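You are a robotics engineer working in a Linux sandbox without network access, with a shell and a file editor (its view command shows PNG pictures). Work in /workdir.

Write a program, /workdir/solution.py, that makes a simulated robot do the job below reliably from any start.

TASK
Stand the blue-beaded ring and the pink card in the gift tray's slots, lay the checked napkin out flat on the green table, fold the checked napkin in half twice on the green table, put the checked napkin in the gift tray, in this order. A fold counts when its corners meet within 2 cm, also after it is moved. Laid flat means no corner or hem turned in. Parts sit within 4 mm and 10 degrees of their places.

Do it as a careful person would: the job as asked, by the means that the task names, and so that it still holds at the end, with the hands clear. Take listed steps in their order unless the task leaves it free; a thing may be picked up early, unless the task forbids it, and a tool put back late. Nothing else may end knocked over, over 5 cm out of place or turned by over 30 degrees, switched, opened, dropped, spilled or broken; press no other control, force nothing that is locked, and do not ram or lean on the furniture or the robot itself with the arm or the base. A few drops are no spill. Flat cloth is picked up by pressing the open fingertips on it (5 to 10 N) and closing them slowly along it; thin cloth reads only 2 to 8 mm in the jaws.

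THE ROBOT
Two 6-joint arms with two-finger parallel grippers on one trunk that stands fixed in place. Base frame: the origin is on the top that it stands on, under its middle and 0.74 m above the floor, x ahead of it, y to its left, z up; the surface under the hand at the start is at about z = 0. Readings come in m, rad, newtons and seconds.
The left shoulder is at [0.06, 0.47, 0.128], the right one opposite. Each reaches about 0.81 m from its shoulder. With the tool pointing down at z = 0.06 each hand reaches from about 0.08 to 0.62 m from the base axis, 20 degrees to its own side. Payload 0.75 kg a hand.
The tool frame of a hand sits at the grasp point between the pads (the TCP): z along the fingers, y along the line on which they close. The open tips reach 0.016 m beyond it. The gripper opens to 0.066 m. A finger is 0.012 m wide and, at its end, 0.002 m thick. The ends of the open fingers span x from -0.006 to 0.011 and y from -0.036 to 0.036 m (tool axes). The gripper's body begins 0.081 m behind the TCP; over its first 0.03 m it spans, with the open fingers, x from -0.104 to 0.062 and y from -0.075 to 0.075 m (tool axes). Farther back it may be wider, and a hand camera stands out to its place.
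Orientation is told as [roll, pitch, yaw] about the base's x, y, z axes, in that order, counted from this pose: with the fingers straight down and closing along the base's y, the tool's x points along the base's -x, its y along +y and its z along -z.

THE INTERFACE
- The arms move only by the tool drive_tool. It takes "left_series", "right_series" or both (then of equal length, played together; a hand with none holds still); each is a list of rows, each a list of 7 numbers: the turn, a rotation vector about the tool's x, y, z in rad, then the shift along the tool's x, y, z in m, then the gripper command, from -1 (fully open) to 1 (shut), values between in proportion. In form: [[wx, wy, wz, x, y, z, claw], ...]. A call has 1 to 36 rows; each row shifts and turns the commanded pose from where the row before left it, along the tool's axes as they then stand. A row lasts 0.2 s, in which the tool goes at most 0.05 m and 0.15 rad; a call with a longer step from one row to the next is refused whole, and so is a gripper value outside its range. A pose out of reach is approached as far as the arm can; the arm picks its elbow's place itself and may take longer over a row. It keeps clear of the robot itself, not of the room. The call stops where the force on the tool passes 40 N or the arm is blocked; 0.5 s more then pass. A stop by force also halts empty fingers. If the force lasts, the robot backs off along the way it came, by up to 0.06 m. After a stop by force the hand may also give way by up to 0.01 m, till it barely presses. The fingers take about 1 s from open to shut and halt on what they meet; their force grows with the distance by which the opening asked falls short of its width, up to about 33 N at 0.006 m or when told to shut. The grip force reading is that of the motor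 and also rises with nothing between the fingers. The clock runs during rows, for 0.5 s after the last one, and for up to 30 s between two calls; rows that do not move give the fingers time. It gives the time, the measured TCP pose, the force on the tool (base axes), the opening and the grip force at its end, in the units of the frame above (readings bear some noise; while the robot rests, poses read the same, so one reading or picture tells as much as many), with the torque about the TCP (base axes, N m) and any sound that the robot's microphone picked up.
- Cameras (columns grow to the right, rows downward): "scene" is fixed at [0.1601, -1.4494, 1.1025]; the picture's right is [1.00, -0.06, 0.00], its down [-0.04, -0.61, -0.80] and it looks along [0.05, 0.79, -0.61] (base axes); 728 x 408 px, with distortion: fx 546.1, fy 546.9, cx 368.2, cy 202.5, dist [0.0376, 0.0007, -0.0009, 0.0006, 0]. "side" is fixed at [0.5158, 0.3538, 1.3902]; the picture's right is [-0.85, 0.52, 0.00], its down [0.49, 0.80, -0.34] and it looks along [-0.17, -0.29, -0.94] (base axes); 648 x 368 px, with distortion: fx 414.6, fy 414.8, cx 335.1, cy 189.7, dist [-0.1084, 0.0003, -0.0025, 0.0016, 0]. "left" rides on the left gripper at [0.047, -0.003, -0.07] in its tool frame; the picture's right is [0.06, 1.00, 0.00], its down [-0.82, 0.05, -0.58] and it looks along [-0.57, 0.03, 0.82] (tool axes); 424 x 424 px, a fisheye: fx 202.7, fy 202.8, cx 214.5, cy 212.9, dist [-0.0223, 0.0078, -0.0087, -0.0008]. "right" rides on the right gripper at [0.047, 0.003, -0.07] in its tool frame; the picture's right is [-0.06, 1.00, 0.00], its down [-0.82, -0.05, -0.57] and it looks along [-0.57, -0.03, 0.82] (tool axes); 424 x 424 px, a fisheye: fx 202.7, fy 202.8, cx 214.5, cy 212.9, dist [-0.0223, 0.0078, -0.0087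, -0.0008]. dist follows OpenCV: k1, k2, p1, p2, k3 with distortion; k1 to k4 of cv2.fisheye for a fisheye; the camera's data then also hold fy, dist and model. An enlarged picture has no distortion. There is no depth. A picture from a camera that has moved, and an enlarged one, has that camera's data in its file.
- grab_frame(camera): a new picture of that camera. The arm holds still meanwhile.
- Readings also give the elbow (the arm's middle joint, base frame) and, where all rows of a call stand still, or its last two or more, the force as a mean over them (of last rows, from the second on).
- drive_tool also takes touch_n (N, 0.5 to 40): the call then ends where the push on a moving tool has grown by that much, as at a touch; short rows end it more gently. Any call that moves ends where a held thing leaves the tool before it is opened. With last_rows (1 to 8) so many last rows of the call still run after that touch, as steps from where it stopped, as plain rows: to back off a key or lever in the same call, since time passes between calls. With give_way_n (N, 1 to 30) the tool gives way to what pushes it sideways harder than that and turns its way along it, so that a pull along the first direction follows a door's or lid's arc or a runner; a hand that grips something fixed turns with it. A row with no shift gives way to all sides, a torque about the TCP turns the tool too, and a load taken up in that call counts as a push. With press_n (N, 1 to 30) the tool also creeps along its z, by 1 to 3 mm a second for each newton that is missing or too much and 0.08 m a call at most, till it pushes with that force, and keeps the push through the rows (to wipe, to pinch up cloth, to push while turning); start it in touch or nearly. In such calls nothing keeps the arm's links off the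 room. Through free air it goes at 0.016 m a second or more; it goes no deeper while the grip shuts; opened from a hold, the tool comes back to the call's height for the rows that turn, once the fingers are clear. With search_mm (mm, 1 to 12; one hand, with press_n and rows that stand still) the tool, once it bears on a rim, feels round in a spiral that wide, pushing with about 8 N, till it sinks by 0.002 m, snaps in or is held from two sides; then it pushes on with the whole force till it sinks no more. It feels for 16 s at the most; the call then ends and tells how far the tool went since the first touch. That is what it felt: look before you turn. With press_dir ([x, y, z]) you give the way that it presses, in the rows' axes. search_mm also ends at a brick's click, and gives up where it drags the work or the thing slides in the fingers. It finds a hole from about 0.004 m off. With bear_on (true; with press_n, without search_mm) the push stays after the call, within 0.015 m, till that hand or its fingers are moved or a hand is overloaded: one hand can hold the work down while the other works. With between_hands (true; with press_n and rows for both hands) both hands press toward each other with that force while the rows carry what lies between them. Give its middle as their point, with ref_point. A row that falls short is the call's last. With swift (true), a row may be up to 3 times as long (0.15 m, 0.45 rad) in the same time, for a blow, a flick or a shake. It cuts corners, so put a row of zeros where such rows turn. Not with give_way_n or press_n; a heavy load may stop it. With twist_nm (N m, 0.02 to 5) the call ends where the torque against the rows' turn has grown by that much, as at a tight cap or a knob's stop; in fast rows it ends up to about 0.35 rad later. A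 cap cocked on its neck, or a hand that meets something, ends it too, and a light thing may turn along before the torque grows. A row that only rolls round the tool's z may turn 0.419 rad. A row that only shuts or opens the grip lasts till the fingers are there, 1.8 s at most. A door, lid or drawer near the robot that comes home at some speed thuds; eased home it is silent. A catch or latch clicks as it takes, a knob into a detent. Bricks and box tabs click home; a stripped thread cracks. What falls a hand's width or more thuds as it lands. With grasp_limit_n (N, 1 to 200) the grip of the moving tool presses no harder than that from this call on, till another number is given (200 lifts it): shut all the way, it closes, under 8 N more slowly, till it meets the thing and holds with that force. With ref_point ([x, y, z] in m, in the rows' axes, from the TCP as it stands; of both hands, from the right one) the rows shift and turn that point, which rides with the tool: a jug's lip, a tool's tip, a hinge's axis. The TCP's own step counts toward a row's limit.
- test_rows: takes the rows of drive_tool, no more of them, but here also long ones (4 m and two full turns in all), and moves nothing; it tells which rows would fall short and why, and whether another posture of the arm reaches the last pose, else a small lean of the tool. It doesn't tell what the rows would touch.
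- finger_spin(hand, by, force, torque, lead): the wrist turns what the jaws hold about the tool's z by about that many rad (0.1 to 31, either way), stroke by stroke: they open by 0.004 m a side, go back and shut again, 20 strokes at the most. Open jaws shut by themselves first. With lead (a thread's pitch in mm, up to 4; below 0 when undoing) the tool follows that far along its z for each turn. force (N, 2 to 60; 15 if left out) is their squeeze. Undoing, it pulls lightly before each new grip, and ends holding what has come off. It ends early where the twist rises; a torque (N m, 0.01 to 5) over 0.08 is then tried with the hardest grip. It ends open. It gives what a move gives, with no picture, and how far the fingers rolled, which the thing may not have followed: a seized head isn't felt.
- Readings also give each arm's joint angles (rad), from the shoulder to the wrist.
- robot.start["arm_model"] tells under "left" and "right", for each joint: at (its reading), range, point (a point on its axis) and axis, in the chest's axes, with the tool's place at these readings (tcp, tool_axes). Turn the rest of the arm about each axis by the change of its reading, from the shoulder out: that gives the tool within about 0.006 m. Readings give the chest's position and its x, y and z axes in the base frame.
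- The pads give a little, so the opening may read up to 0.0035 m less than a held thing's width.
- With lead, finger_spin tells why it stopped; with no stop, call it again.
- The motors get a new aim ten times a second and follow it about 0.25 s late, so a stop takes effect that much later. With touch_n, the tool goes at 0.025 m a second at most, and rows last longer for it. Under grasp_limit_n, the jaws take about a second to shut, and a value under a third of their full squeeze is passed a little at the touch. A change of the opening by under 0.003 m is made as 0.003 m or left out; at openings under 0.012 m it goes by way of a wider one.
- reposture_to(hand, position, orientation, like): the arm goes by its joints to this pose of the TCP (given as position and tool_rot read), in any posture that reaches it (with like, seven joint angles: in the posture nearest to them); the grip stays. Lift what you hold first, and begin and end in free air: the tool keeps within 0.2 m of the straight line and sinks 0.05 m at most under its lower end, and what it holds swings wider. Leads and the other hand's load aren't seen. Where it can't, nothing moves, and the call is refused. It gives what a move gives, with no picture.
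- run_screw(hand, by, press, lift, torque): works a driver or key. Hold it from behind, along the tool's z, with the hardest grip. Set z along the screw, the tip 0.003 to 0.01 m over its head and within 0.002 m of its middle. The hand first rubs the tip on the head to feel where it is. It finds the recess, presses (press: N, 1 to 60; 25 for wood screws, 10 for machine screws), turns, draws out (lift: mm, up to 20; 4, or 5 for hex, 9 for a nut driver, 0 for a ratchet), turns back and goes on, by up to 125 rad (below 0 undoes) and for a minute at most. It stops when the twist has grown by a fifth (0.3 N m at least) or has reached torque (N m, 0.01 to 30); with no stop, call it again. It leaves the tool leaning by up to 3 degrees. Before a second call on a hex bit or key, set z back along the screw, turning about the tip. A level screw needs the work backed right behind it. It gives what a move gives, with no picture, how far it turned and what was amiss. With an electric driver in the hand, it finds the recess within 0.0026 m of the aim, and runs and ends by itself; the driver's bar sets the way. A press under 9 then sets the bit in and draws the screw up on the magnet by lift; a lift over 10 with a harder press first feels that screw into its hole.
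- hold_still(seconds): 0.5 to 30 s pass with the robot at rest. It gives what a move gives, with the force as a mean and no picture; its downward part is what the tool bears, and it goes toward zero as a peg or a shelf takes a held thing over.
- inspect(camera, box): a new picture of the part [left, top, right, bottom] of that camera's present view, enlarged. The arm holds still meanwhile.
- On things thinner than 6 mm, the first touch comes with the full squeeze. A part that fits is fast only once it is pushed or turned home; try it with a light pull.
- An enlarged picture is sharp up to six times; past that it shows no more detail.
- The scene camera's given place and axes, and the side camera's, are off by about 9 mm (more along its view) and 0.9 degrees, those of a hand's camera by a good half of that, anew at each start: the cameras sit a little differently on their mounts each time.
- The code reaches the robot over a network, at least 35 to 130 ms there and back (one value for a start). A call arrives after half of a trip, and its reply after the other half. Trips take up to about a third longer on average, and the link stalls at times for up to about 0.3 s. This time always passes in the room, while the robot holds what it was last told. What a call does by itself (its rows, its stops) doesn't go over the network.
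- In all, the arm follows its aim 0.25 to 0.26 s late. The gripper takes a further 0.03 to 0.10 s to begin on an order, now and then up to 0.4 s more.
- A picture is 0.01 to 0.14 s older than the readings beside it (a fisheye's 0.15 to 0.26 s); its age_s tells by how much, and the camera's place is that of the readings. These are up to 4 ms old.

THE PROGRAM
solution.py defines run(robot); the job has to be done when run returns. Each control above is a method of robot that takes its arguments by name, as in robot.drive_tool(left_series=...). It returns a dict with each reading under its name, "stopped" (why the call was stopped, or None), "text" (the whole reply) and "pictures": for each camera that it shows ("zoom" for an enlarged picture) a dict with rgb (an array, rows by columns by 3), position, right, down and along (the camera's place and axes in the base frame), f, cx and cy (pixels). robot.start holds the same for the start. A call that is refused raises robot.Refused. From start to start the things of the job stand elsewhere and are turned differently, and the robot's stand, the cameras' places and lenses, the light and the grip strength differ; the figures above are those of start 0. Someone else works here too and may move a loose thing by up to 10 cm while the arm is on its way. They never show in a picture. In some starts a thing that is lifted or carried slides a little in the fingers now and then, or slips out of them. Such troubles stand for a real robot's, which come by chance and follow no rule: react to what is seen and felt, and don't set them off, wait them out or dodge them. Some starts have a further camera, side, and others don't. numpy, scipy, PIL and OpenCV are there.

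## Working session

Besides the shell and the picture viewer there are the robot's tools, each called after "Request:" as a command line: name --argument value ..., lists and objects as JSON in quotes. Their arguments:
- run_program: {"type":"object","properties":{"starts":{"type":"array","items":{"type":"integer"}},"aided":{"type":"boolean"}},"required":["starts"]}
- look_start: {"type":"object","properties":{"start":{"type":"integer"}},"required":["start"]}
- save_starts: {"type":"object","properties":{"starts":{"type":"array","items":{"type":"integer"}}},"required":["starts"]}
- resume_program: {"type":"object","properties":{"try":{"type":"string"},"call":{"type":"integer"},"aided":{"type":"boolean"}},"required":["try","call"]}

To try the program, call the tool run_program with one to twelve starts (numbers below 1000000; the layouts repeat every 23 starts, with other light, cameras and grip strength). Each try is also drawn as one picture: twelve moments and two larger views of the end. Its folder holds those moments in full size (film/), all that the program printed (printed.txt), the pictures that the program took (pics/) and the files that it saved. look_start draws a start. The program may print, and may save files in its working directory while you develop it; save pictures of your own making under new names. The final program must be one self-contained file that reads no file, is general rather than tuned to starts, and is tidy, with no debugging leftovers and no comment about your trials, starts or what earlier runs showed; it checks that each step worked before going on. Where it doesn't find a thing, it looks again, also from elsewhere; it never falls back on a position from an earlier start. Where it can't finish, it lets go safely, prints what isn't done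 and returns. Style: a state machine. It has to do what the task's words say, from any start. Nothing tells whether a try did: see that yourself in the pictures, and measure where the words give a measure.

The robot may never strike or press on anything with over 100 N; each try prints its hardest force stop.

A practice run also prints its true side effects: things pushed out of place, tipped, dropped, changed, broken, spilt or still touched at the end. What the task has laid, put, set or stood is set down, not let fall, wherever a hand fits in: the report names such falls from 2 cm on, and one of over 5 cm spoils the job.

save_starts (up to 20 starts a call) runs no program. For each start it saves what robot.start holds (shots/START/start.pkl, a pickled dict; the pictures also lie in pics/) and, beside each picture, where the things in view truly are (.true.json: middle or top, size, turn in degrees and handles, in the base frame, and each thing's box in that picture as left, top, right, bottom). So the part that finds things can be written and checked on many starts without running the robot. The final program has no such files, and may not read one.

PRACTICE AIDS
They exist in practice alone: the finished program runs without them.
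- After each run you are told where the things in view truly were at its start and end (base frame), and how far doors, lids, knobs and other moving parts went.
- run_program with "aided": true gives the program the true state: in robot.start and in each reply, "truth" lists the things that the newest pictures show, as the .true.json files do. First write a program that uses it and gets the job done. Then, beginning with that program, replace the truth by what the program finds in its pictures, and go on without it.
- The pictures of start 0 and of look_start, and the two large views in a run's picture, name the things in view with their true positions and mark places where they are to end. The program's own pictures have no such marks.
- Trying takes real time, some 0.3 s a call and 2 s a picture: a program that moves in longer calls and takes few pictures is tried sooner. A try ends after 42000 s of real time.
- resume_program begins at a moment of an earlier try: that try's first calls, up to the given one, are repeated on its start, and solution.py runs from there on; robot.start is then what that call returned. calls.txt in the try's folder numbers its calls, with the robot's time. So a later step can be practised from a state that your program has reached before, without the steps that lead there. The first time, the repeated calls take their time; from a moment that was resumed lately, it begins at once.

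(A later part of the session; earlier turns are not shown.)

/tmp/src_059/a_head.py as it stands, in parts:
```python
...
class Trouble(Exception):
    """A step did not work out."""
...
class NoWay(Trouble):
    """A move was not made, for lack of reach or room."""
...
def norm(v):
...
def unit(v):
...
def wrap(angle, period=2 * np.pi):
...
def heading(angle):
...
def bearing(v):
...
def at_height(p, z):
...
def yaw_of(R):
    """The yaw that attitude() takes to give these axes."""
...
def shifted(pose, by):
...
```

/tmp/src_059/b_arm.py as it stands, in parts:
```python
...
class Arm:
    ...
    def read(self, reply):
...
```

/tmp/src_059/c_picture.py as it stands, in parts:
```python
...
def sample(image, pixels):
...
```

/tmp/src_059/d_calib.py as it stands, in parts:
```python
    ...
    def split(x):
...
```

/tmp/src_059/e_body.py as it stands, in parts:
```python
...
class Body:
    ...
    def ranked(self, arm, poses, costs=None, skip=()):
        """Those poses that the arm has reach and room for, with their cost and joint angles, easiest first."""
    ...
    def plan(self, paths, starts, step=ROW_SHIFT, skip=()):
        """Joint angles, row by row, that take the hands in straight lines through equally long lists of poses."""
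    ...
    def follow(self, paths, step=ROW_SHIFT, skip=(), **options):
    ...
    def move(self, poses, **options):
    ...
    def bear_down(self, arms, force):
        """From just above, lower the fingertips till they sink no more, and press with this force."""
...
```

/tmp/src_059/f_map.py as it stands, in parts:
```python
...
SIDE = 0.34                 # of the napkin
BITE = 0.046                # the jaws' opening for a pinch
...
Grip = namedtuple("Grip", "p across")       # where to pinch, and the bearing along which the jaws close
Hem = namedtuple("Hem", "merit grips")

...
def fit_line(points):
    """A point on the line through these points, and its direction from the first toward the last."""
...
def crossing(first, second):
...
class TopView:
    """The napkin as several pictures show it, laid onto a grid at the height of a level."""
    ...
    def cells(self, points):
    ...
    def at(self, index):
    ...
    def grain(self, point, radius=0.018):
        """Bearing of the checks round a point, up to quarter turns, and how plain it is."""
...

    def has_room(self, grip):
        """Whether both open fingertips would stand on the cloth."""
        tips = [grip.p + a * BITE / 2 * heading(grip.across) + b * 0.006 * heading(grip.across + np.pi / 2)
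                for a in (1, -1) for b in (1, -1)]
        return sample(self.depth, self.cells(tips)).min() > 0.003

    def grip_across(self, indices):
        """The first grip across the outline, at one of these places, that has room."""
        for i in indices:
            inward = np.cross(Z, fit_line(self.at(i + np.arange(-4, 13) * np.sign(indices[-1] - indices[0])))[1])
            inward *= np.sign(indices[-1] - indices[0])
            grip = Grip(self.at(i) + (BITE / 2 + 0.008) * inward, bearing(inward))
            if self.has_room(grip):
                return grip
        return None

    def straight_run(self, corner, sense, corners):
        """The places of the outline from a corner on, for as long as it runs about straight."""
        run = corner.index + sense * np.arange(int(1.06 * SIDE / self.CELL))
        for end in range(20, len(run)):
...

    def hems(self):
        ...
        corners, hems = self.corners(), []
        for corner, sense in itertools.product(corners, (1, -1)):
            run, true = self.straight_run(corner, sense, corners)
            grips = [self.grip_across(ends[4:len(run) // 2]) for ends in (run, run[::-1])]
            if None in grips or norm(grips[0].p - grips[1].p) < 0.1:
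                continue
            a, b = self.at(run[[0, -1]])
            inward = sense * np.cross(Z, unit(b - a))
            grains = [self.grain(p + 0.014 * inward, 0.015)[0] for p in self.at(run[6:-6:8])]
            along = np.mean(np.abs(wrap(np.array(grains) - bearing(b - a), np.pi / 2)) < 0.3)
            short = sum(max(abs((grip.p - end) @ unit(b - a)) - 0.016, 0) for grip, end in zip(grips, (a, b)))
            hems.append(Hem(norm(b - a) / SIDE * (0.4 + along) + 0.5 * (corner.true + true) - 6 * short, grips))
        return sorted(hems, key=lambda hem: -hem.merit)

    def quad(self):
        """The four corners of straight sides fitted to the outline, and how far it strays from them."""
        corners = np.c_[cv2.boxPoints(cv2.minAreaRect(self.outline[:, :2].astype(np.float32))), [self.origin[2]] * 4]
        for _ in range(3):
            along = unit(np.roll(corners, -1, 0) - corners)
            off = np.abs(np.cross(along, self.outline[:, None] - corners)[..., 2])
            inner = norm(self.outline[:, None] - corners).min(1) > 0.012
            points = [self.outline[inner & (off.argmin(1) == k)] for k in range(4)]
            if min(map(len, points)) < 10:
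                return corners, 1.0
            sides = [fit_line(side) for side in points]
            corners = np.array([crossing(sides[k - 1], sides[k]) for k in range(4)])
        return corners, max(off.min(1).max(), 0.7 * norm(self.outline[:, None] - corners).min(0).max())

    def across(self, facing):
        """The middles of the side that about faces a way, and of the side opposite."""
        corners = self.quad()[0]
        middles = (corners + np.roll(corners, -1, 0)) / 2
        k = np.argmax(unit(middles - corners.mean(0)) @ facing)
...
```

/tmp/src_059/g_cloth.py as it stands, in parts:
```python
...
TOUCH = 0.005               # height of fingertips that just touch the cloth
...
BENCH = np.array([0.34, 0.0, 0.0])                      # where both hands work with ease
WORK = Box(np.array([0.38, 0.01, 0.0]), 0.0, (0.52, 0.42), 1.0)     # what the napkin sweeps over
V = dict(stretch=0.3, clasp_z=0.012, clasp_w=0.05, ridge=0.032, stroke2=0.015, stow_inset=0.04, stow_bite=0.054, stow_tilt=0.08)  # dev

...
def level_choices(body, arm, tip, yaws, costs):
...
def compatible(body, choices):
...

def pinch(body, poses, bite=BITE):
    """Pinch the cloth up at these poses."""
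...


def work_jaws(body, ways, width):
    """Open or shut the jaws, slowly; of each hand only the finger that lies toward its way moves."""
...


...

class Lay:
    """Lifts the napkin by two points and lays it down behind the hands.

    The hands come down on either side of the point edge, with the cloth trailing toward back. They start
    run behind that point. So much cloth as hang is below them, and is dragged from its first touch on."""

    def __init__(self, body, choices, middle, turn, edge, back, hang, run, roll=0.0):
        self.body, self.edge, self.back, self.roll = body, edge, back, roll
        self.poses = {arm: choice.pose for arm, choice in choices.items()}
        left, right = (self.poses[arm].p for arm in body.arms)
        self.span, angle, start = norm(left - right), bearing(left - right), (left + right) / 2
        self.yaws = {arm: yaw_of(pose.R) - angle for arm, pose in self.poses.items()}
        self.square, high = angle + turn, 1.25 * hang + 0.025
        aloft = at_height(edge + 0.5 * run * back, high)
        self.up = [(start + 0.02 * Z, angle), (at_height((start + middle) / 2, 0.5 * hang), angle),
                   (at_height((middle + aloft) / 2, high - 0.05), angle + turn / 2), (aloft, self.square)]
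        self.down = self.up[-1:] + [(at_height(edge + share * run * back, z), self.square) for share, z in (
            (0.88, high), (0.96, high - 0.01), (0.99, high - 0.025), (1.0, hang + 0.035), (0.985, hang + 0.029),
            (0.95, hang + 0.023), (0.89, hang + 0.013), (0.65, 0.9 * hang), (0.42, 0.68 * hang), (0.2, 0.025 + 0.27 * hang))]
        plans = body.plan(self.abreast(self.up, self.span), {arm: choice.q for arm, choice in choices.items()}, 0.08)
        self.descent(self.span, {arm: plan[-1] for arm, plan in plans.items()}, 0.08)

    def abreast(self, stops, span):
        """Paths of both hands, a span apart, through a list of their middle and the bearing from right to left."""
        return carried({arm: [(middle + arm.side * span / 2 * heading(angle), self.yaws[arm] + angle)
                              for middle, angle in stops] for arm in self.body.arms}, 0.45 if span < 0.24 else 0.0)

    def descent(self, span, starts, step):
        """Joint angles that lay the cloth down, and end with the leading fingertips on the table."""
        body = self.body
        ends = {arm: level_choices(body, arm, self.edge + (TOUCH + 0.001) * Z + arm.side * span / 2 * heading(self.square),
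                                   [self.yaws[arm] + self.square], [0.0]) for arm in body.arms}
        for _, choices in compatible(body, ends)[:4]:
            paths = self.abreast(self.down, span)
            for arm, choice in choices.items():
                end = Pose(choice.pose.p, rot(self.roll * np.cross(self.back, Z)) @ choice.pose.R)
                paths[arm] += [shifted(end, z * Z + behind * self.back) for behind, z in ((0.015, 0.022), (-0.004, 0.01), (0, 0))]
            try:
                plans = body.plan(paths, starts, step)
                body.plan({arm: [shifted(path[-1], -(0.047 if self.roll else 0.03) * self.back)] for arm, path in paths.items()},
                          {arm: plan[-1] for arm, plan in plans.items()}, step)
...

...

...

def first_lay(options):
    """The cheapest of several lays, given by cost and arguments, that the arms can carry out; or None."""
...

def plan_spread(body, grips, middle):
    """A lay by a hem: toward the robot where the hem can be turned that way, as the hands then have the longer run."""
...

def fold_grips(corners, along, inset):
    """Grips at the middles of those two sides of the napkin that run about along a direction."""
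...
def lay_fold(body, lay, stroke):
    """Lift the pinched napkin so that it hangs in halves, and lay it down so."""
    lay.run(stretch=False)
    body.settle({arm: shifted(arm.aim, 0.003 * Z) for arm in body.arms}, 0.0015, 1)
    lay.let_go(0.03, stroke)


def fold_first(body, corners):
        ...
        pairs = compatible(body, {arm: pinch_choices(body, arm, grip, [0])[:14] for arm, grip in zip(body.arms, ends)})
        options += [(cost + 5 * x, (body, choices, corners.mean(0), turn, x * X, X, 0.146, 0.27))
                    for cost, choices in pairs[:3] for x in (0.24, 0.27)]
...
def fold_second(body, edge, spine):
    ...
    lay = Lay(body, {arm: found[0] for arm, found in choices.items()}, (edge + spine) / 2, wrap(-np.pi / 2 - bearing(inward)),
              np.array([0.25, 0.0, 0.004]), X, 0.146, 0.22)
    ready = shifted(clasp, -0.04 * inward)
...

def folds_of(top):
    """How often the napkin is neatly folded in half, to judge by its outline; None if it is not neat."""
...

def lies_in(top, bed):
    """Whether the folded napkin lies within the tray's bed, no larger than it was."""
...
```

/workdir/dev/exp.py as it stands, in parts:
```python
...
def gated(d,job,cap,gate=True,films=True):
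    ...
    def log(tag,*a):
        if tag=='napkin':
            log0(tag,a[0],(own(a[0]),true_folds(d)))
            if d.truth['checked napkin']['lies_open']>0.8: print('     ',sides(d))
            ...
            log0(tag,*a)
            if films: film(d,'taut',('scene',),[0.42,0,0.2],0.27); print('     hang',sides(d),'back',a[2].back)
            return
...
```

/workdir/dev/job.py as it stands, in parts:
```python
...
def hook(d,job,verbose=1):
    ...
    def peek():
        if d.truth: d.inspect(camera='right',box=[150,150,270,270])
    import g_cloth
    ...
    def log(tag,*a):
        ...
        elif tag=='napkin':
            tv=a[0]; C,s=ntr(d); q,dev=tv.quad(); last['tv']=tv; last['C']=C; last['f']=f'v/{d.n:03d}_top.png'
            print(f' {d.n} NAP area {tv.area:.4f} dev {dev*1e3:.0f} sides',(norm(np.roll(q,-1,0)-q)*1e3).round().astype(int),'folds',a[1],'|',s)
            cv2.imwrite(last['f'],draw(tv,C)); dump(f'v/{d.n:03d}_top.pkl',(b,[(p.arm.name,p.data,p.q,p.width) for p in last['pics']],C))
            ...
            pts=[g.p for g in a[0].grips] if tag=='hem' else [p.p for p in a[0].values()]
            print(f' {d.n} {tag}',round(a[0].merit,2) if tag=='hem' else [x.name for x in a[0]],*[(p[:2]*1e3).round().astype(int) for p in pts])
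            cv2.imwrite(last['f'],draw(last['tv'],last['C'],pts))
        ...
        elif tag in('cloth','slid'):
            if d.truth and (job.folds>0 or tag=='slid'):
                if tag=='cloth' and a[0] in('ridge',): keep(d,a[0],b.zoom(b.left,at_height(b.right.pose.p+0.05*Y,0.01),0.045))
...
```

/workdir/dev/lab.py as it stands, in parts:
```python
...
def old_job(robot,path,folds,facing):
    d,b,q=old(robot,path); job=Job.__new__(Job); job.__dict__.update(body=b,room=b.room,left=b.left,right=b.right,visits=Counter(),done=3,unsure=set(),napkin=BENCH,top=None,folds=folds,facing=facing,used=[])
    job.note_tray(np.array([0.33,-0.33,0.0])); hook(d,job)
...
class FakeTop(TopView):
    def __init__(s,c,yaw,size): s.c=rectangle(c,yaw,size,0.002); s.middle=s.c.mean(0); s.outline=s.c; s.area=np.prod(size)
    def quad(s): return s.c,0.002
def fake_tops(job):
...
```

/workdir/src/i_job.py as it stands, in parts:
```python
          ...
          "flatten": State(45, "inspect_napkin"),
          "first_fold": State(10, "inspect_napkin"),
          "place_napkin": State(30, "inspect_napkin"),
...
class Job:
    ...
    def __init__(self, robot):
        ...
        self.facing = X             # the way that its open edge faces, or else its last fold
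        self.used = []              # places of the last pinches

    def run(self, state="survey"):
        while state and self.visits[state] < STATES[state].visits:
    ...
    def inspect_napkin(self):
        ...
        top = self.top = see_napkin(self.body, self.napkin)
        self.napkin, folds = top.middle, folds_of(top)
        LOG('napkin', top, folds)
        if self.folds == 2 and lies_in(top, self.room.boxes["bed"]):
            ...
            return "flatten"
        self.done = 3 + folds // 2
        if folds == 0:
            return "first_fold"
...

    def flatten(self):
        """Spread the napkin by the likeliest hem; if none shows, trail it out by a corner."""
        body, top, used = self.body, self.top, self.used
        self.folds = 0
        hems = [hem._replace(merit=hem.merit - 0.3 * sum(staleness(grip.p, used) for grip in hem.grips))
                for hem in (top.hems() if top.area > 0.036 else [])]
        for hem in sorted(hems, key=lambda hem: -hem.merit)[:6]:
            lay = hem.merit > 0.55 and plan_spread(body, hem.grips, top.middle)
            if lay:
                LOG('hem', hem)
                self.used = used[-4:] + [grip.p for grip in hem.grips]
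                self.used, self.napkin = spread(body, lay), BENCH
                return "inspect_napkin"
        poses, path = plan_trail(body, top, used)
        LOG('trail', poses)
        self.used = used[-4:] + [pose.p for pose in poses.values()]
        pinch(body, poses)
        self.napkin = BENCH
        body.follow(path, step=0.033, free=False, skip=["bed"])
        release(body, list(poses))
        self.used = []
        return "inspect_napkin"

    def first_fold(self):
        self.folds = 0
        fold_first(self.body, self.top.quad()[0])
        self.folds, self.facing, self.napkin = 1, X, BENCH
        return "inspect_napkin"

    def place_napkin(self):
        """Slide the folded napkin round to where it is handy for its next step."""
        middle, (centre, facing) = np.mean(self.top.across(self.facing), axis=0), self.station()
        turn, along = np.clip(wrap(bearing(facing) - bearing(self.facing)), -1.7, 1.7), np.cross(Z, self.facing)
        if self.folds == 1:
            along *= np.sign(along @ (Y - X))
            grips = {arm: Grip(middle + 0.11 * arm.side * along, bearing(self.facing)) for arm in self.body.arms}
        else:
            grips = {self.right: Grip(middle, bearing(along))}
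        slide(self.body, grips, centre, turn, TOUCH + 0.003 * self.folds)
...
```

```bash
cd /workdir; python - <<'E'
def sub(f,a,b):
    s=open(f).read(); assert s.count(a)==1,(f,a,s.count(a)); open(f,'w').write(s.replace(a,b))
def cut(f,a,b,new):
    s=open(f).read(); i=s.index(a); j=s.index(b,i); open(f,'w').write(s[:i]+new+s[j:])
M='src/f_map.py'; G='src/g_cloth.py'; J='src/i_job.py'
sub(M,'Hem = namedtuple("Hem", "merit grips")','Hem = namedtuple("Hem", "merit grips lengthwise")       # lengthwise grips close along the hem')
cut(M,'    def has_room(','    def straight_run(','''    def has_room(self, grip):
        """Whether both open fingertips would stand on the cloth."""
        tips = [grip.p + a * (BITE / 2 + 0.003) * heading(grip.across) + b * 0.006 * heading(grip.across + np.pi / 2)
                for a in (1, -1) for b in (1, -1)]
        return sample(self.depth, self.cells(tips)).min() > 0.003

    def grip_at(self, indices, lengthwise):
        """The first grip across or along the outline, at one of these places, that has room."""
        sense = np.sign(indices[-1] - indices[0])
        for i in indices:
            along = fit_line(self.at(i + sense * np.arange(-4, 13)))[1]
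            inward = sense * np.cross(Z, along)
            grip = Grip(self.at(i) + 0.013 * inward, bearing(along)) if lengthwise else Grip(
                self.at(i) + (BITE / 2 + 0.009) * inward, bearing(inward))
            if self.has_room(grip):
                return grip
        return None

''')
cut(M,'        for corner, sense in itertools.product(corners, (1, -1)):','        return sorted(hems','''        for corner, sense in itertools.product(corners, (1, -1)):
            run, true = self.straight_run(corner, sense, corners)
            a, b = self.at(run[[0, -1]])
            if norm(b - a) < 0.12:
                continue
            inward = sense * np.cross(Z, unit(b - a))
            grains = [self.grain(p + 0.014 * inward, 0.015)[0] for p in self.at(run[6:-6:8])]
            along = np.mean(np.abs(wrap(np.array(grains) - bearing(b - a), np.pi / 2)) < 0.3)
            merit = norm(b - a) / SIDE * (0.4 + along) + 0.5 * (corner.true + true)
            for lengthwise, least, reach in ((False, 0.1, 0.016), (True, 0.16, 0.034)):
                grips = [self.grip_at(ends[4:len(run) // 2], lengthwise) for ends in (run, run[::-1])]
                if None not in grips and norm(grips[0].p - grips[1].p) > least:
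                    short = sum(max(abs((grip.p - end) @ unit(b - a)) - reach, 0) for grip, end in zip(grips, (a, b)))
                    hems.append(Hem(merit - 6 * short + 0.3 * lengthwise * (norm(b - a) - 0.24) / 0.1, grips, lengthwise))
''')
cut(M,'    def quad(self):','    def across(','''    def quad(self):
        """Straight sides fitted to the outline."""
        corners = np.c_[cv2.boxPoints(cv2.minAreaRect(self.outline[:, :2].astype(np.float32))), [self.origin[2]] * 4]
        for _ in range(3):
            along = unit(np.roll(corners, -1, 0) - corners)
            off = np.abs(np.cross(along, self.outline[:, None] - corners)[..., 2])
            apart = norm(self.outline[:, None] - corners)
            inner = apart.min(1) > 0.012 + 1.4 * apart.min(0).clip(0, 0.03)[apart.argmin(1)]
            points = [self.outline[inner & (off.argmin(1) == k)] for k in range(4)]
            if min(map(len, points)) < 10:
                return Quad(corners, np.zeros(4), 1.0, np.ones(4))
            sides = [fit_line(side) for side in points]
            corners = np.array([crossing(sides[k - 1], sides[k]) for k in range(4)])
        return Quad(corners, norm(np.roll(corners, -1, 0) - corners), off.min(1)[inner].max(),
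                    norm(self.outline[:, None] - corners).min(0))

''')
sub(M,'corners = self.quad()[0]\n','corners = self.quad().corners\n')
sub(M,'Hem = namedtuple(','''# Corners, lengths of the sides, how far the outline strays from the sides, and how far it stays from each corner.
Quad = namedtuple("Quad", "corners sides strays cuts")
Hem = namedtuple(''')

cut(G,'def pinch(body','def work_jaws(','''def pinch(body, poses, bite=BITE, ways=None):
    """Pinch the cloth up at these poses; with ways, only the finger that lies toward its hand's way moves."""
    starts = {arm: shifted(pose, bite / 2 * ways[arm]) for arm, pose in poses.items()} if ways else poses
    approach(body, starts, bite)
    press(body, starts, 4)
    if ways:
        work_jaws(body, ways, 0.0)
    else:
        body.grip(dict.fromkeys(poses, 0.0), pace=0.006)
    LOG('shut', poses)
    lift(body, list(poses))


''')
cut(G,'class Lay:','def first_lay(','''class Lay:
    """Lifts the napkin by two points and lays it down beyond the hands, as they come down toward the robot.

    They end on either side of the point edge, and start run beyond it. So much cloth as hang is below them,
    and is dragged from its first touch on. In a neat lay they end with their fingertips level."""

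    def __init__(self, body, choices, middle, turn, edge, hang, run, neat=True):
        self.body, self.edge, self.neat = body, edge, neat
        self.poses = {arm: choice.pose for arm, choice in choices.items()}
        left, right = (self.poses[arm].p for arm in body.arms)
        self.span, angle, start = norm(left - right), bearing(left - right), (left + right) / 2
        self.yaws = {arm: yaw_of(pose.R) - angle for arm, pose in self.poses.items()}
        self.square, high = angle + turn, 1.25 * hang + 0.025
        aloft = at_height(edge + 0.5 * run * X, high)
        self.up = [(start + 0.02 * Z, angle), (at_height((start + middle) / 2, 0.5 * hang), angle),
                   (at_height((middle + aloft) / 2, high - 0.05), angle + turn / 2), (aloft, self.square)]
        self.down = self.up[-1:] + [(at_height(edge + share * run * X, z), self.square) for share, z in (
            (0.88, high), (0.96, high - 0.01), (0.99, high - 0.025), (1.0, hang + 0.035), (0.985, hang + 0.029),
            (0.95, hang + 0.023), (0.89, hang + 0.013), (0.65, 0.9 * hang), (0.42, 0.68 * hang), (0.2, 0.025 + 0.27 * hang))]
        plans = body.plan(self.abreast(self.up, self.span), {arm: choice.q for arm, choice in choices.items()}, 0.033)
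        self.descent(self.span, {arm: plan[-1] for arm, plan in plans.items()})

    def abreast(self, stops, span):
        """Paths of both hands, a span apart, through a list of their middle and the bearing from right to left."""
        return carried({arm: [(middle + arm.side * span / 2 * heading(angle), self.yaws[arm] + angle)
                              for middle, angle in stops] for arm in self.body.arms}, np.interp(span, (0.16, 0.28), (0.55, 0.0)))

    def descent(self, span, starts):
        """Joint angles that lay the cloth down, and leave room for a stroke toward the robot."""
        body = self.body
        if not self.neat:
            return body.plan(self.abreast(self.down + [(self.edge + 0.018 * Z, self.square)], span), starts, 0.028)
        ends = {arm: level_choices(body, arm, self.edge + (TOUCH + 0.001) * Z + arm.side * span / 2 * heading(self.square),
                                   [self.yaws[arm] + self.square], [0.0]) for arm in body.arms}
        for _, choices in compatible(body, ends)[:4]:
            paths = self.abreast(self.down, span)
            for arm, choice in choices.items():
                paths[arm] += [shifted(choice.pose, z * Z + x * X) for x, z in ((0.015, 0.022), (-0.004, 0.01), (0, 0))]
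            try:
                plans = body.plan(paths, starts, 0.028)
                body.plan({arm: [shifted(path[-1], -0.045 * X)] for arm, path in paths.items()},
                          {arm: plan[-1] for arm, plan in plans.items()})
                return plans
            except NoWay:
                continue
        raise NoWay("the hands can't lay the napkin down there")

    def apart(self):
        return norm(self.body.left.pose.p - self.body.right.pose.p)

    def draw_taut(self):
        """Part the hands till the cloth holds them back; returns how far apart they then are."""
        for span in np.arange(self.span + 0.014, 1.3 * SIDE, 0.014):
            self.body.follow(self.abreast(self.up[-1:] * 2, span), step=0.004, free=False)
            if span - self.apart() > 0.008:
                return self.apart()
        raise Trouble("the napkin is not held by both hands")

    def run(self, stretch):
        body = self.body
        body.follow(self.abreast(self.up, self.span), step=0.033, rest=1)
        taut = self.draw_taut() if stretch else self.span + 0.002
        LOG('taut', self.span, taut, self)
        for span in (taut, (taut + self.span) / 2, self.span):
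            try:
                body.run(self.descent(span, {arm: arm.goal for arm in body.arms}), rest=1, free=False)
                LOG('laid')
                return
            except NoWay:
                continue
        raise NoWay("the hands can't lay the napkin down there")


''')
cut(G,'def plan_spread(','def fold_grips(','''def plan_spread(body, hem, middle):
    """A lay by a hem, with either hand at either of its ends; or None."""
    options, neat = [], hem.lengthwise and norm(hem.grips[0].p - hem.grips[1].p) > 0.24
    grips = [grip._replace(p=grip.p + hem.lengthwise * BITE / 2 * heading(grip.across)) for grip in hem.grips]
    for ends in (grips, grips[::-1]):
        turn = wrap(np.pi / 2 - bearing(ends[0].p - ends[1].p))
        if abs(turn) < 2.1:
            pairs = compatible(body, {arm: pinch_choices(body, arm, grip, [0] if neat else (0, 0.25, -0.25))[:14]
                                      for arm, grip in zip(body.arms, ends)})
            options += [(cost + 0.3 * abs(turn), (body, choices, middle, turn, BENCH - 0.125 * X, 0.31, 0.42, neat))
                        for cost, choices in pairs[:7]]
    return first_lay(options)


def outward(poses):
    """For each of two hands, the way along its jaws that leads from the other one."""
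    middle = np.mean([pose.p for pose in poses.values()], axis=0)
    return {arm: pose.R[:, 1] * np.sign(pose.R[:, 1] @ (pose.p - middle)) for arm, pose in poses.items()}


def spread(body, lay, lengthwise):
    """Lift the napkin by a hem, draw it taut and lay it out.

    After a neat lay, the outer fingers smooth the pinched corners out as the jaws open."""
    pinch(body, lay.poses, BITE, lengthwise and outward(lay.poses))
    lay.run(stretch=V['stretch'] or not lay.neat)
    if not lay.neat:
        return release(body, body.arms)
    body.bear_down(body.arms, 4)
    work_jaws(body, outward({arm: arm.aim for arm in body.arms}), BITE)
    LOG('cloth', 'opened')
    body.move({arm: shifted(arm.aim, -0.02 * X) for arm in body.arms}, step=0.008, free=False)
    withdraw(body, body.arms)


def free_corner(body, corner, out, cut):
    """Turn out a corner that is tucked in by so much: draw it from the cloth, which the other hand pins."""
    for arm in sorted(body.arms, key=lambda arm: norm(corner - arm.shoulder)):
        other, pull = body.other(arm), (0.012 + cut) * out
        pulls = [choice for choice in pinch_choices(body, arm, Grip(corner - (0.013 + cut) * out, bearing(out)), [0])
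                 if body.ranked(arm, [shifted(choice.pose, pull + z * Z) for z in (0, 0.02)])[1:]]
        pins = [choice for turn in (0, np.pi / 2)
                for choice in pinch_choices(body, other, Grip(corner - 0.2 * out, bearing(out) + turn))[:6]]
        for _, choices in compatible(body, {arm: pulls, other: pins})[:1]:
            poses = {arm: choice.pose for arm, choice in choices.items()}
            approach(body, poses, 0.04)
            press(body, poses, 4)
            body.bear_down([other], 14)
            body.grip({arm: 0.0}, pace=0.006)
            LOG('cloth', 'nipped')
            arm.push = np.zeros(3)
            body.follow({arm: [shifted(arm.aim, 0.008 * Z + share * pull) for share in (0, 1)]}, step=0.004, free=False)
            LOG('cloth', 'pulled')
            body.grip({arm: 0.02})
            return withdraw(body, body.arms)
    raise NoWay("the tucked corner is out of reach")


''')
sub(G,'''    lay.let_go(0.03, stroke)
''','''    work_jaws(body, dict.fromkeys(body.arms, -X), 0.03)
    LOG('cloth', 'opened')
    body.move({arm: shifted(arm.aim, -stroke * X) for arm in body.arms}, step=0.008, free=False)
    LOG('stroked')
    withdraw(body, body.arms)
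''')
sub(G,'''    """Lift the pinched napkin so that it hangs in halves, and lay it down so."""''','''    """Lift the pinched napkin so that it hangs in halves, and lay it down so.

    The rear fingers stay put as the jaws open, and then stroke the fold over."""''')
sub(G,"x * X, X, 0.146, 0.27))","x * X, 0.146, 0.27))")
sub(G,"np.array([0.25, 0.0, 0.004]), X, 0.146, 0.22)","np.array([0.25, 0.0, 0.004]), 0.146, 0.22)")
sub(G,"V = dict(stretch=0.3,","V = dict(stretch=True,")
cut(G,'def folds_of(','def lies_in(','''def folds_of(quad):
    """How often the napkin is folded in half, to judge by its sides; None if they don't fit."""
    long, short = sorted((quad.sides[::2], quad.sides[1::2]), key=lambda pair: -pair.sum())
    whole, half = (0.33, 0.36), (0.15, 0.183)
    for folds, (ranges, strays) in enumerate((((whole, whole), 0.007), ((whole, half), 0.01), ((half, half), 0.012))):
        if quad.strays < strays and all(low < pair.min() and pair.max() < high for pair, (low, high) in zip((long, short), ranges)):
            return folds
    return None


''')
sub(J,'''        self.napkin, folds = top.middle, folds_of(top)
''','''        self.napkin, quad = top.middle, top.quad()
        folds = folds_of(quad)
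''')
sub(J,'''        self.done = 3 + folds // 2
''','''        if folds == 0 and quad.cuts.max() > 0.008:
            self.done = 2
            return "turn_out_corner" if quad.cuts.max() < 0.03 and self.tugs < 2 else "flatten"
        self.done = 3 + folds // 2
''')
cut(J,'    def flatten(self):','    def place_napkin(','''    def flatten(self):
        """Spread the napkin by the likeliest hem; if it lies in a heap or shows none, trail it out by a corner."""
        body, top, used = self.body, self.top, self.used
        self.folds = self.tugs = 0
        hems = [hem._replace(merit=hem.merit - 0.3 * sum(staleness(grip.p, used) for grip in hem.grips))
                for hem in (top.hems() if self.visits["flatten"] > 1 else [])]
        for hem in sorted(hems, key=lambda hem: -hem.merit)[:10]:
            lay = hem.merit > 0.45 and plan_spread(body, hem, top.middle)
            if lay:
                LOG('hem', hem)
                self.used = used[-4:] + [grip.p for grip in hem.grips]
                spread(body, lay, hem.lengthwise)
                self.used, self.napkin = [arm.pose.p for arm in body.arms], BENCH
                return "inspect_napkin"
        poses, path = plan_trail(body, top, used)
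        LOG('trail', poses)
        self.used = used[-4:] + [pose.p for pose in poses.values()]
        pinch(body, poses)
        self.napkin = BENCH
        body.follow(path, step=0.033, free=False, skip=["bed"])
        release(body, list(poses))
        self.used = []
        return "inspect_napkin"

    def turn_out_corner(self):
        corners, _, _, cuts = self.top.quad()
        k = np.argmax(cuts)
        self.tugs += 1
        free_corner(self.body, corners[k], unit(corners[k] - corners.mean(0)), cuts[k])
        return "inspect_napkin"

    def first_fold(self):
        self.folds = 0
        fold_first(self.body, self.top.quad().corners)
        self.folds, self.facing, self.napkin = 1, X, BENCH
        return "inspect_napkin"

''')
sub(J,'''          "first_fold": State''','''          "turn_out_corner": State(16, "inspect_napkin"),
          "first_fold": State''')
sub(J,'''        self.used = []              # places of the last pinches
''','''        self.used = []              # places of the last pinches
        self.tugs = 0               # at its corners since it was last spread
''')
# dev side
sub('dev/job.py',"q,dev=tv.quad();","q,_,dev,cuts=tv.quad();")
sub('dev/job.py',"""'folds',a[1],'|',s)""","""'folds',a[1],'|',s,'cuts',(cuts*1e3).round().astype(int))""")
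sub('dev/job.py',"round(a[0].merit,2) if tag=='hem'","'%.2f%s'%(a[0].merit,'L' if a[0].lengthwise else '') if tag=='hem'")
sub('dev/job.py',"if d.truth and (job.folds>0 or tag=='slid'):","if d.truth:")
sub('dev/lab.py',"def quad(s): return s.c,0.002","def quad(s): return Quad(s.c,norm(np.roll(s.c,-1,0)-s.c),0.002,np.zeros(4))")
sub('dev/lab.py',"facing=facing,used=[])","facing=facing,used=[],tugs=0)")
sub('dev/exp.py',"(own(a[0]),true_folds(d))","(own(a[0].quad()),true_folds(d))")
sub('dev/exp.py',",'back',a[2].back)",")")
E
cat > /tmp/t_f2.py <<'E'
import sys; sys.path[:0]=['/workdir','/workdir/dev','/workdir/src']
from job import *
import re,g_cloth
from multiprocessing import Pool
def one(a):
    s,n,o=a
    b,pics,C=load_view(f'/workdir/runs/032_start{s}/v/{n:03d}_top.pkl'); tv=TopView(pics,b.room); out=[]; t=time.time()
    for h in tv.hems()[:10]:
        if h.merit<0.45: break
        why=Counter(); nopt=[0]
        def first_lay(options):
            nopt[0]=len(options)
            for _,arguments in sorted(options,key=lambda o:o[0])[:14]:
                try: return Lay(*arguments)
                except NoWay as e:
                    m=re.findall(r'\[([-\d., ]+)\]',str(e)); why['lay' if not m else 'z%.1f'%float(m[0].split(',')[2])]+=1
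        g_cloth.first_lay=first_lay
        lay=plan_spread(b,h,tv.middle)
        out.append('%.2f%s%d:%s'%(h.merit,'L' if h.lengthwise else 'x',1e3*norm(h.grips[0].p-h.grips[1].p),('NEAT' if lay.neat else 'OK') if lay else 'n%d%s'%(nopt[0],''.join('%s*%d'%kv for kv in why.items()))))
        if lay: break
    q=tv.quad()
    return f'{s} {n} {o} '+' '.join(out)+' %.0fs'%(time.time()-t)+(' | dev %.0f sides %s cuts %s F%s'%(q.strays*1e3,(q.sides*1e3).round(),(q.cuts*1e3).round(),folds_of(q)) if float(o)>0.92 else '')
jobs=[]
for s in (23,27,32,34,36,37,39,41,43,44,45):
    first=True
    for l in open(f'/workdir/runs/032_start{s}/out.txt'):
        m=re.match(r' (\d+) NAP area (\S+).*open (\S+)',l)
        if not m: continue
        if first: first=False; continue
        jobs.append((s,int(m[1]),m[3]))
if __name__=='__main__':
    for r in Pool(2).imap(one,jobs): print(r)
E
export OMP_NUM_THREADS=1 OPENBLAS_NUM_THREADS=1; time python /tmp/t_f2.py
```

```text
23 152 0.48 1.23L241:n0 1.14L241:n0 1.11L214:n0 1.07x291:OK 2s
23 178 0.55 1.91L245:NEAT 1s
23 201 0.62 2.69L283:NEAT 1s
23 223 0.91 2.50L268:NEAT 1s
23 248 0.95 2.59L278:NEAT 1s | dev 13 sides [335. 339. 329. 345.] cuts [3. 3. 3. 5.] FNone
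23 269 0.93 2.70L284:NEAT 0s | dev 10 sides [303. 346. 336. 347.] cuts [3. 1. 3. 2.] FNone
23 291 1.00 2.66L283:NEAT 1s | dev 3 sides [348. 345. 345. 346.] cuts [1. 3. 5. 1.] F0
23 309 0.51 2.64L286:NEAT 0s
23 327 0.33 0.95x121:n13z0.4*7z0.1*3z0.0*3 0.95x121:n13z0.4*7z0.1*3z0.0*3 0.91x135:OK 3s
23 344 0.28  0s
27 183 0.31 1.01x152:OK 1s
27 200 0.30 1.32L288:n0 1.30L217:OK 1s
27 217 0.35 0.62x139:n0 0.57x139:n0 0.53x115:n0 2s
27 233 0.26 0.55x109:n0 0.50x109:n0 2s
27 250 0.30 1.36L208:n0 1.19x230:OK 2s
27 267 0.34 0.86x205:OK 1s
27 283 0.36 0.84L269:n0 0.83L189:n0 0.83L189:n0 0.79x232:OK 1s
27 299 0.35 1.05L242:n0 0.95L242:n0 0.86x279:OK 1s
27 324 0.57 1.68L224:OK 1s
27 346 0.71 2.05L267:NEAT 1s
32 139 0.44 1.02x120:OK 1s
32 159 0.78 2.45L274:NEAT 0s
32 185 0.92 2.64L283:NEAT 0s
32 203 0.92 2.47L279:NEAT 1s
32 224 0.88 2.53L276:NEAT 0s
32 246 0.82 2.19L245:NEAT 1s
32 268 0.90 2.04L254:n7z0.3*7 2.04L254:n7z0.3*7 1.96L241:NEAT 2s
32 289 0.87 2.06L263:NEAT 1s
32 308 0.34 2.54L283:NEAT 1s
32 333 0.47 1.29L187:OK 1s
34 159 0.32 0.99x106:n7z0.1*6z0.0*1 0.91x161:OK 4s
34 183 0.65 1.59L219:OK 2s
34 204 0.69 2.39L268:NEAT 1s
34 225 0.98 2.65L283:NEAT 1s | dev 4 sides [342. 340. 345. 353.] cuts [ 7. 10.  4.  3.] F0
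34 243 0.49 2.57L286:NEAT 1s
34 260 0.32 1.34x133:OK 1s
34 280 0.63 1.66L259:NEAT 1s
34 301 0.88 2.31L275:NEAT 0s
34 323 0.93 2.43L271:NEAT 1s | dev 14 sides [333. 334. 330. 347.] cuts [16.  3.  6.  4.] FNone
34 344 0.86 2.51L275:NEAT 1s
36 128 0.40 1.03x125:OK 2s
36 145 0.46 1.21x167:OK 1s
36 169 0.68 2.02L292:NEAT 1s
36 186 0.24 1.27x256:OK 1s
36 202 0.33 1.91L254:n0 1.91L254:n0 1.65x281:OK 1s
36 225 0.52 1.72L229:OK 1s
36 245 0.28 2.11L232:OK 1s
36 261 0.43 0.82x142:n0 0.82x142:n0 0.80x149:OK 2s
36 281 0.42 1.07x144:n0 1.07x144:n0 0.55L276:NEAT 2s
36 297 0.37 1.17L231:n0 1.17L231:n0 1.08L231:n0 0.96x252:OK 2s
37 154 0.35 0.60x173:n0 1s
37 166 0.36 0.72x157:n0 0.57x147:n0 0.53x121:n0 1s
37 183 0.33 1.31L244:n0 1.31L244:n0 1.15x270:OK 1s
37 208 0.52 1.41L234:OK 1s
37 225 0.38 0.76x130:OK 1s
37 246 0.73 2.61L275:NEAT 1s
37 268 0.98 2.47L272:NEAT 0s | dev 3 sides [339. 346. 346. 342.] cuts [ 5.  5. 17.  9.] F0
37 290 0.92 2.38L263:NEAT 1s
37 311 0.87 2.29L252:NEAT 1s
37 334 0.96 2.26L288:NEAT 1s | dev 14 sides [350. 346. 340. 327.] cuts [ 5.  4. 17.  3.] FNone
39 173 0.47 1.10x171:OK 0s
39 195 0.77 2.46L271:NEAT 1s
39 216 0.98 2.55L277:NEAT 1s | dev 5 sides [336. 339. 339. 343.] cuts [13.  1.  6.  1.] F0
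39 237 0.89 2.43L271:NEAT 1s
39 260 0.94 2.49L283:NEAT 1s | dev 17 sides [327. 349. 337. 321.] cuts [ 1. 18.  5.  2.] FNone
39 280 0.88 2.42L265:NEAT 1s
39 300 0.81 2.50L265:NEAT 1s
39 325 0.81 2.27L258:NEAT 1s
39 345 0.23 2.02L266:NEAT 0s
39 358 0.31 1.65L293:NEAT 1s
41 369 0.37 0.97x189:n0 0.84x136:n7z0.0*7 0.84x136:n7z0.0*7 4s
41 382 0.36 0.94x194:n0 0.79x134:n7z0.0*7 0.79x134:n7z0.0*7 0.53L238:OK 5s
41 398 0.32 1.02x152:n7z0.0*7 0.77L275:n7lay*7 0.72L303:n7lay*7 4s
41 414 0.30 1.22x136:n7z0.0*7 1.12x136:n7z0.0*7 0.94L210:OK 5s
41 431 0.39 1.42x172:OK 1s
41 456 0.63 2.29L256:n7lay*7 2.29L256:n7lay*7 2.06x292:OK 3s
41 477 0.96 2.64L282:n7lay*7 2.64L282:n7lay*7 2.55L280:n7lay*7 2.55L280:n7lay*7 2.34x320:n0 2.34x320:n0 2.30L277:n7lay*5z0.4*2 2.30L277:n7lay*5z0.4*2 2.25x320:OK 10s | dev 5 sides [342. 349. 342. 316.] cuts [2. 6. 4. 6.] FNone
41 496 0.95 2.70L282:n7lay*7 2.70L282:n7lay*7 2.58L280:n7lay*7 2.58L280:n7lay*7 2.39x320:OK 6s | dev 4 sides [323. 342. 348. 337.] cuts [7. 3. 5. 5.] FNone
41 515 0.96 2.59L276:n7lay*7 2.59L276:n7lay*7 2.54L278:n7lay*7 2.54L278:n7lay*7 2.42L280:n7lay*6z0.4*1 2.42L280:n7lay*6z0.4*1 2.39L274:n7lay*7 2.39L274:n7lay*7 2.31x312:OK 10s | dev 5 sides [335. 337. 342. 343.] cuts [6. 3. 6. 8.] F0
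41 533 0.49 1.84L269:n7lay*7 1.74L269:n7lay*7 1.61x304:OK 3s
43 187 0.37 1.59L248:NEAT 1s
43 209 0.69 2.39L246:NEAT 1s
43 228 0.28 2.07L228:OK 1s
43 244 0.40 1.18x136:OK 1s
43 264 0.77 2.57L278:NEAT 1s
43 284 0.89 2.54L281:NEAT 0s
43 306 0.97 2.68L283:NEAT 1s | dev 4 sides [348. 322. 344. 350.] cuts [11. 23.  4.  3.] FNone
43 326 0.86 2.52L280:NEAT 0s
43 346 0.93 2.35L280:NEAT 1s | dev 10 sides [350. 302. 346. 353.] cuts [11. 40.  5. 13.] FNone
43 365 0.93 2.46L271:NEAT 1s | dev 16 sides [344. 335. 343. 330.] cuts [ 5.  3. 36.  4.] FNone
44 159 0.28 0.93x175:OK 1s
44 176 0.28  0s
44 193 0.27  0s
44 210 0.33 1.78L207:n0 1.73L207:n0 1.49x208:OK 3s
44 235 0.62 2.32L268:NEAT 1s
44 253 0.63 2.21L280:NEAT 1s
44 277 0.91 2.58L273:NEAT 0s
44 299 0.87 2.50L284:NEAT 1s
44 321 0.97 2.19L272:NEAT 1s | dev 4 sides [338. 341. 348. 338.] cuts [ 4. 26.  5. 13.] F0
44 345 0.97 2.41L274:NEAT 0s | dev 4 sides [343. 341. 345. 340.] cuts [ 6.  1. 29.  4.] F0
45 164 0.23  0s
45 181 0.27  0s
45 198 0.32 1.90L228:n0 1.46x222:OK 1s
45 218 0.41 1.46L230:OK 1s
45 239 0.22 1.25L198:OK 1s
45 256 0.29 1.45L243:n0 1.44L243:n0 1.29x269:OK 1s
45 272 0.34 1.62L236:n0 1.45x277:OK 1s
45 295 0.78 2.17L248:NEAT 1s
45 316 0.88 2.27L267:NEAT 1s
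45 337 0.83 1.97L241:NEAT 0s
real	1m55.597s
user	3m42.790s
sys	0m4.955s
```

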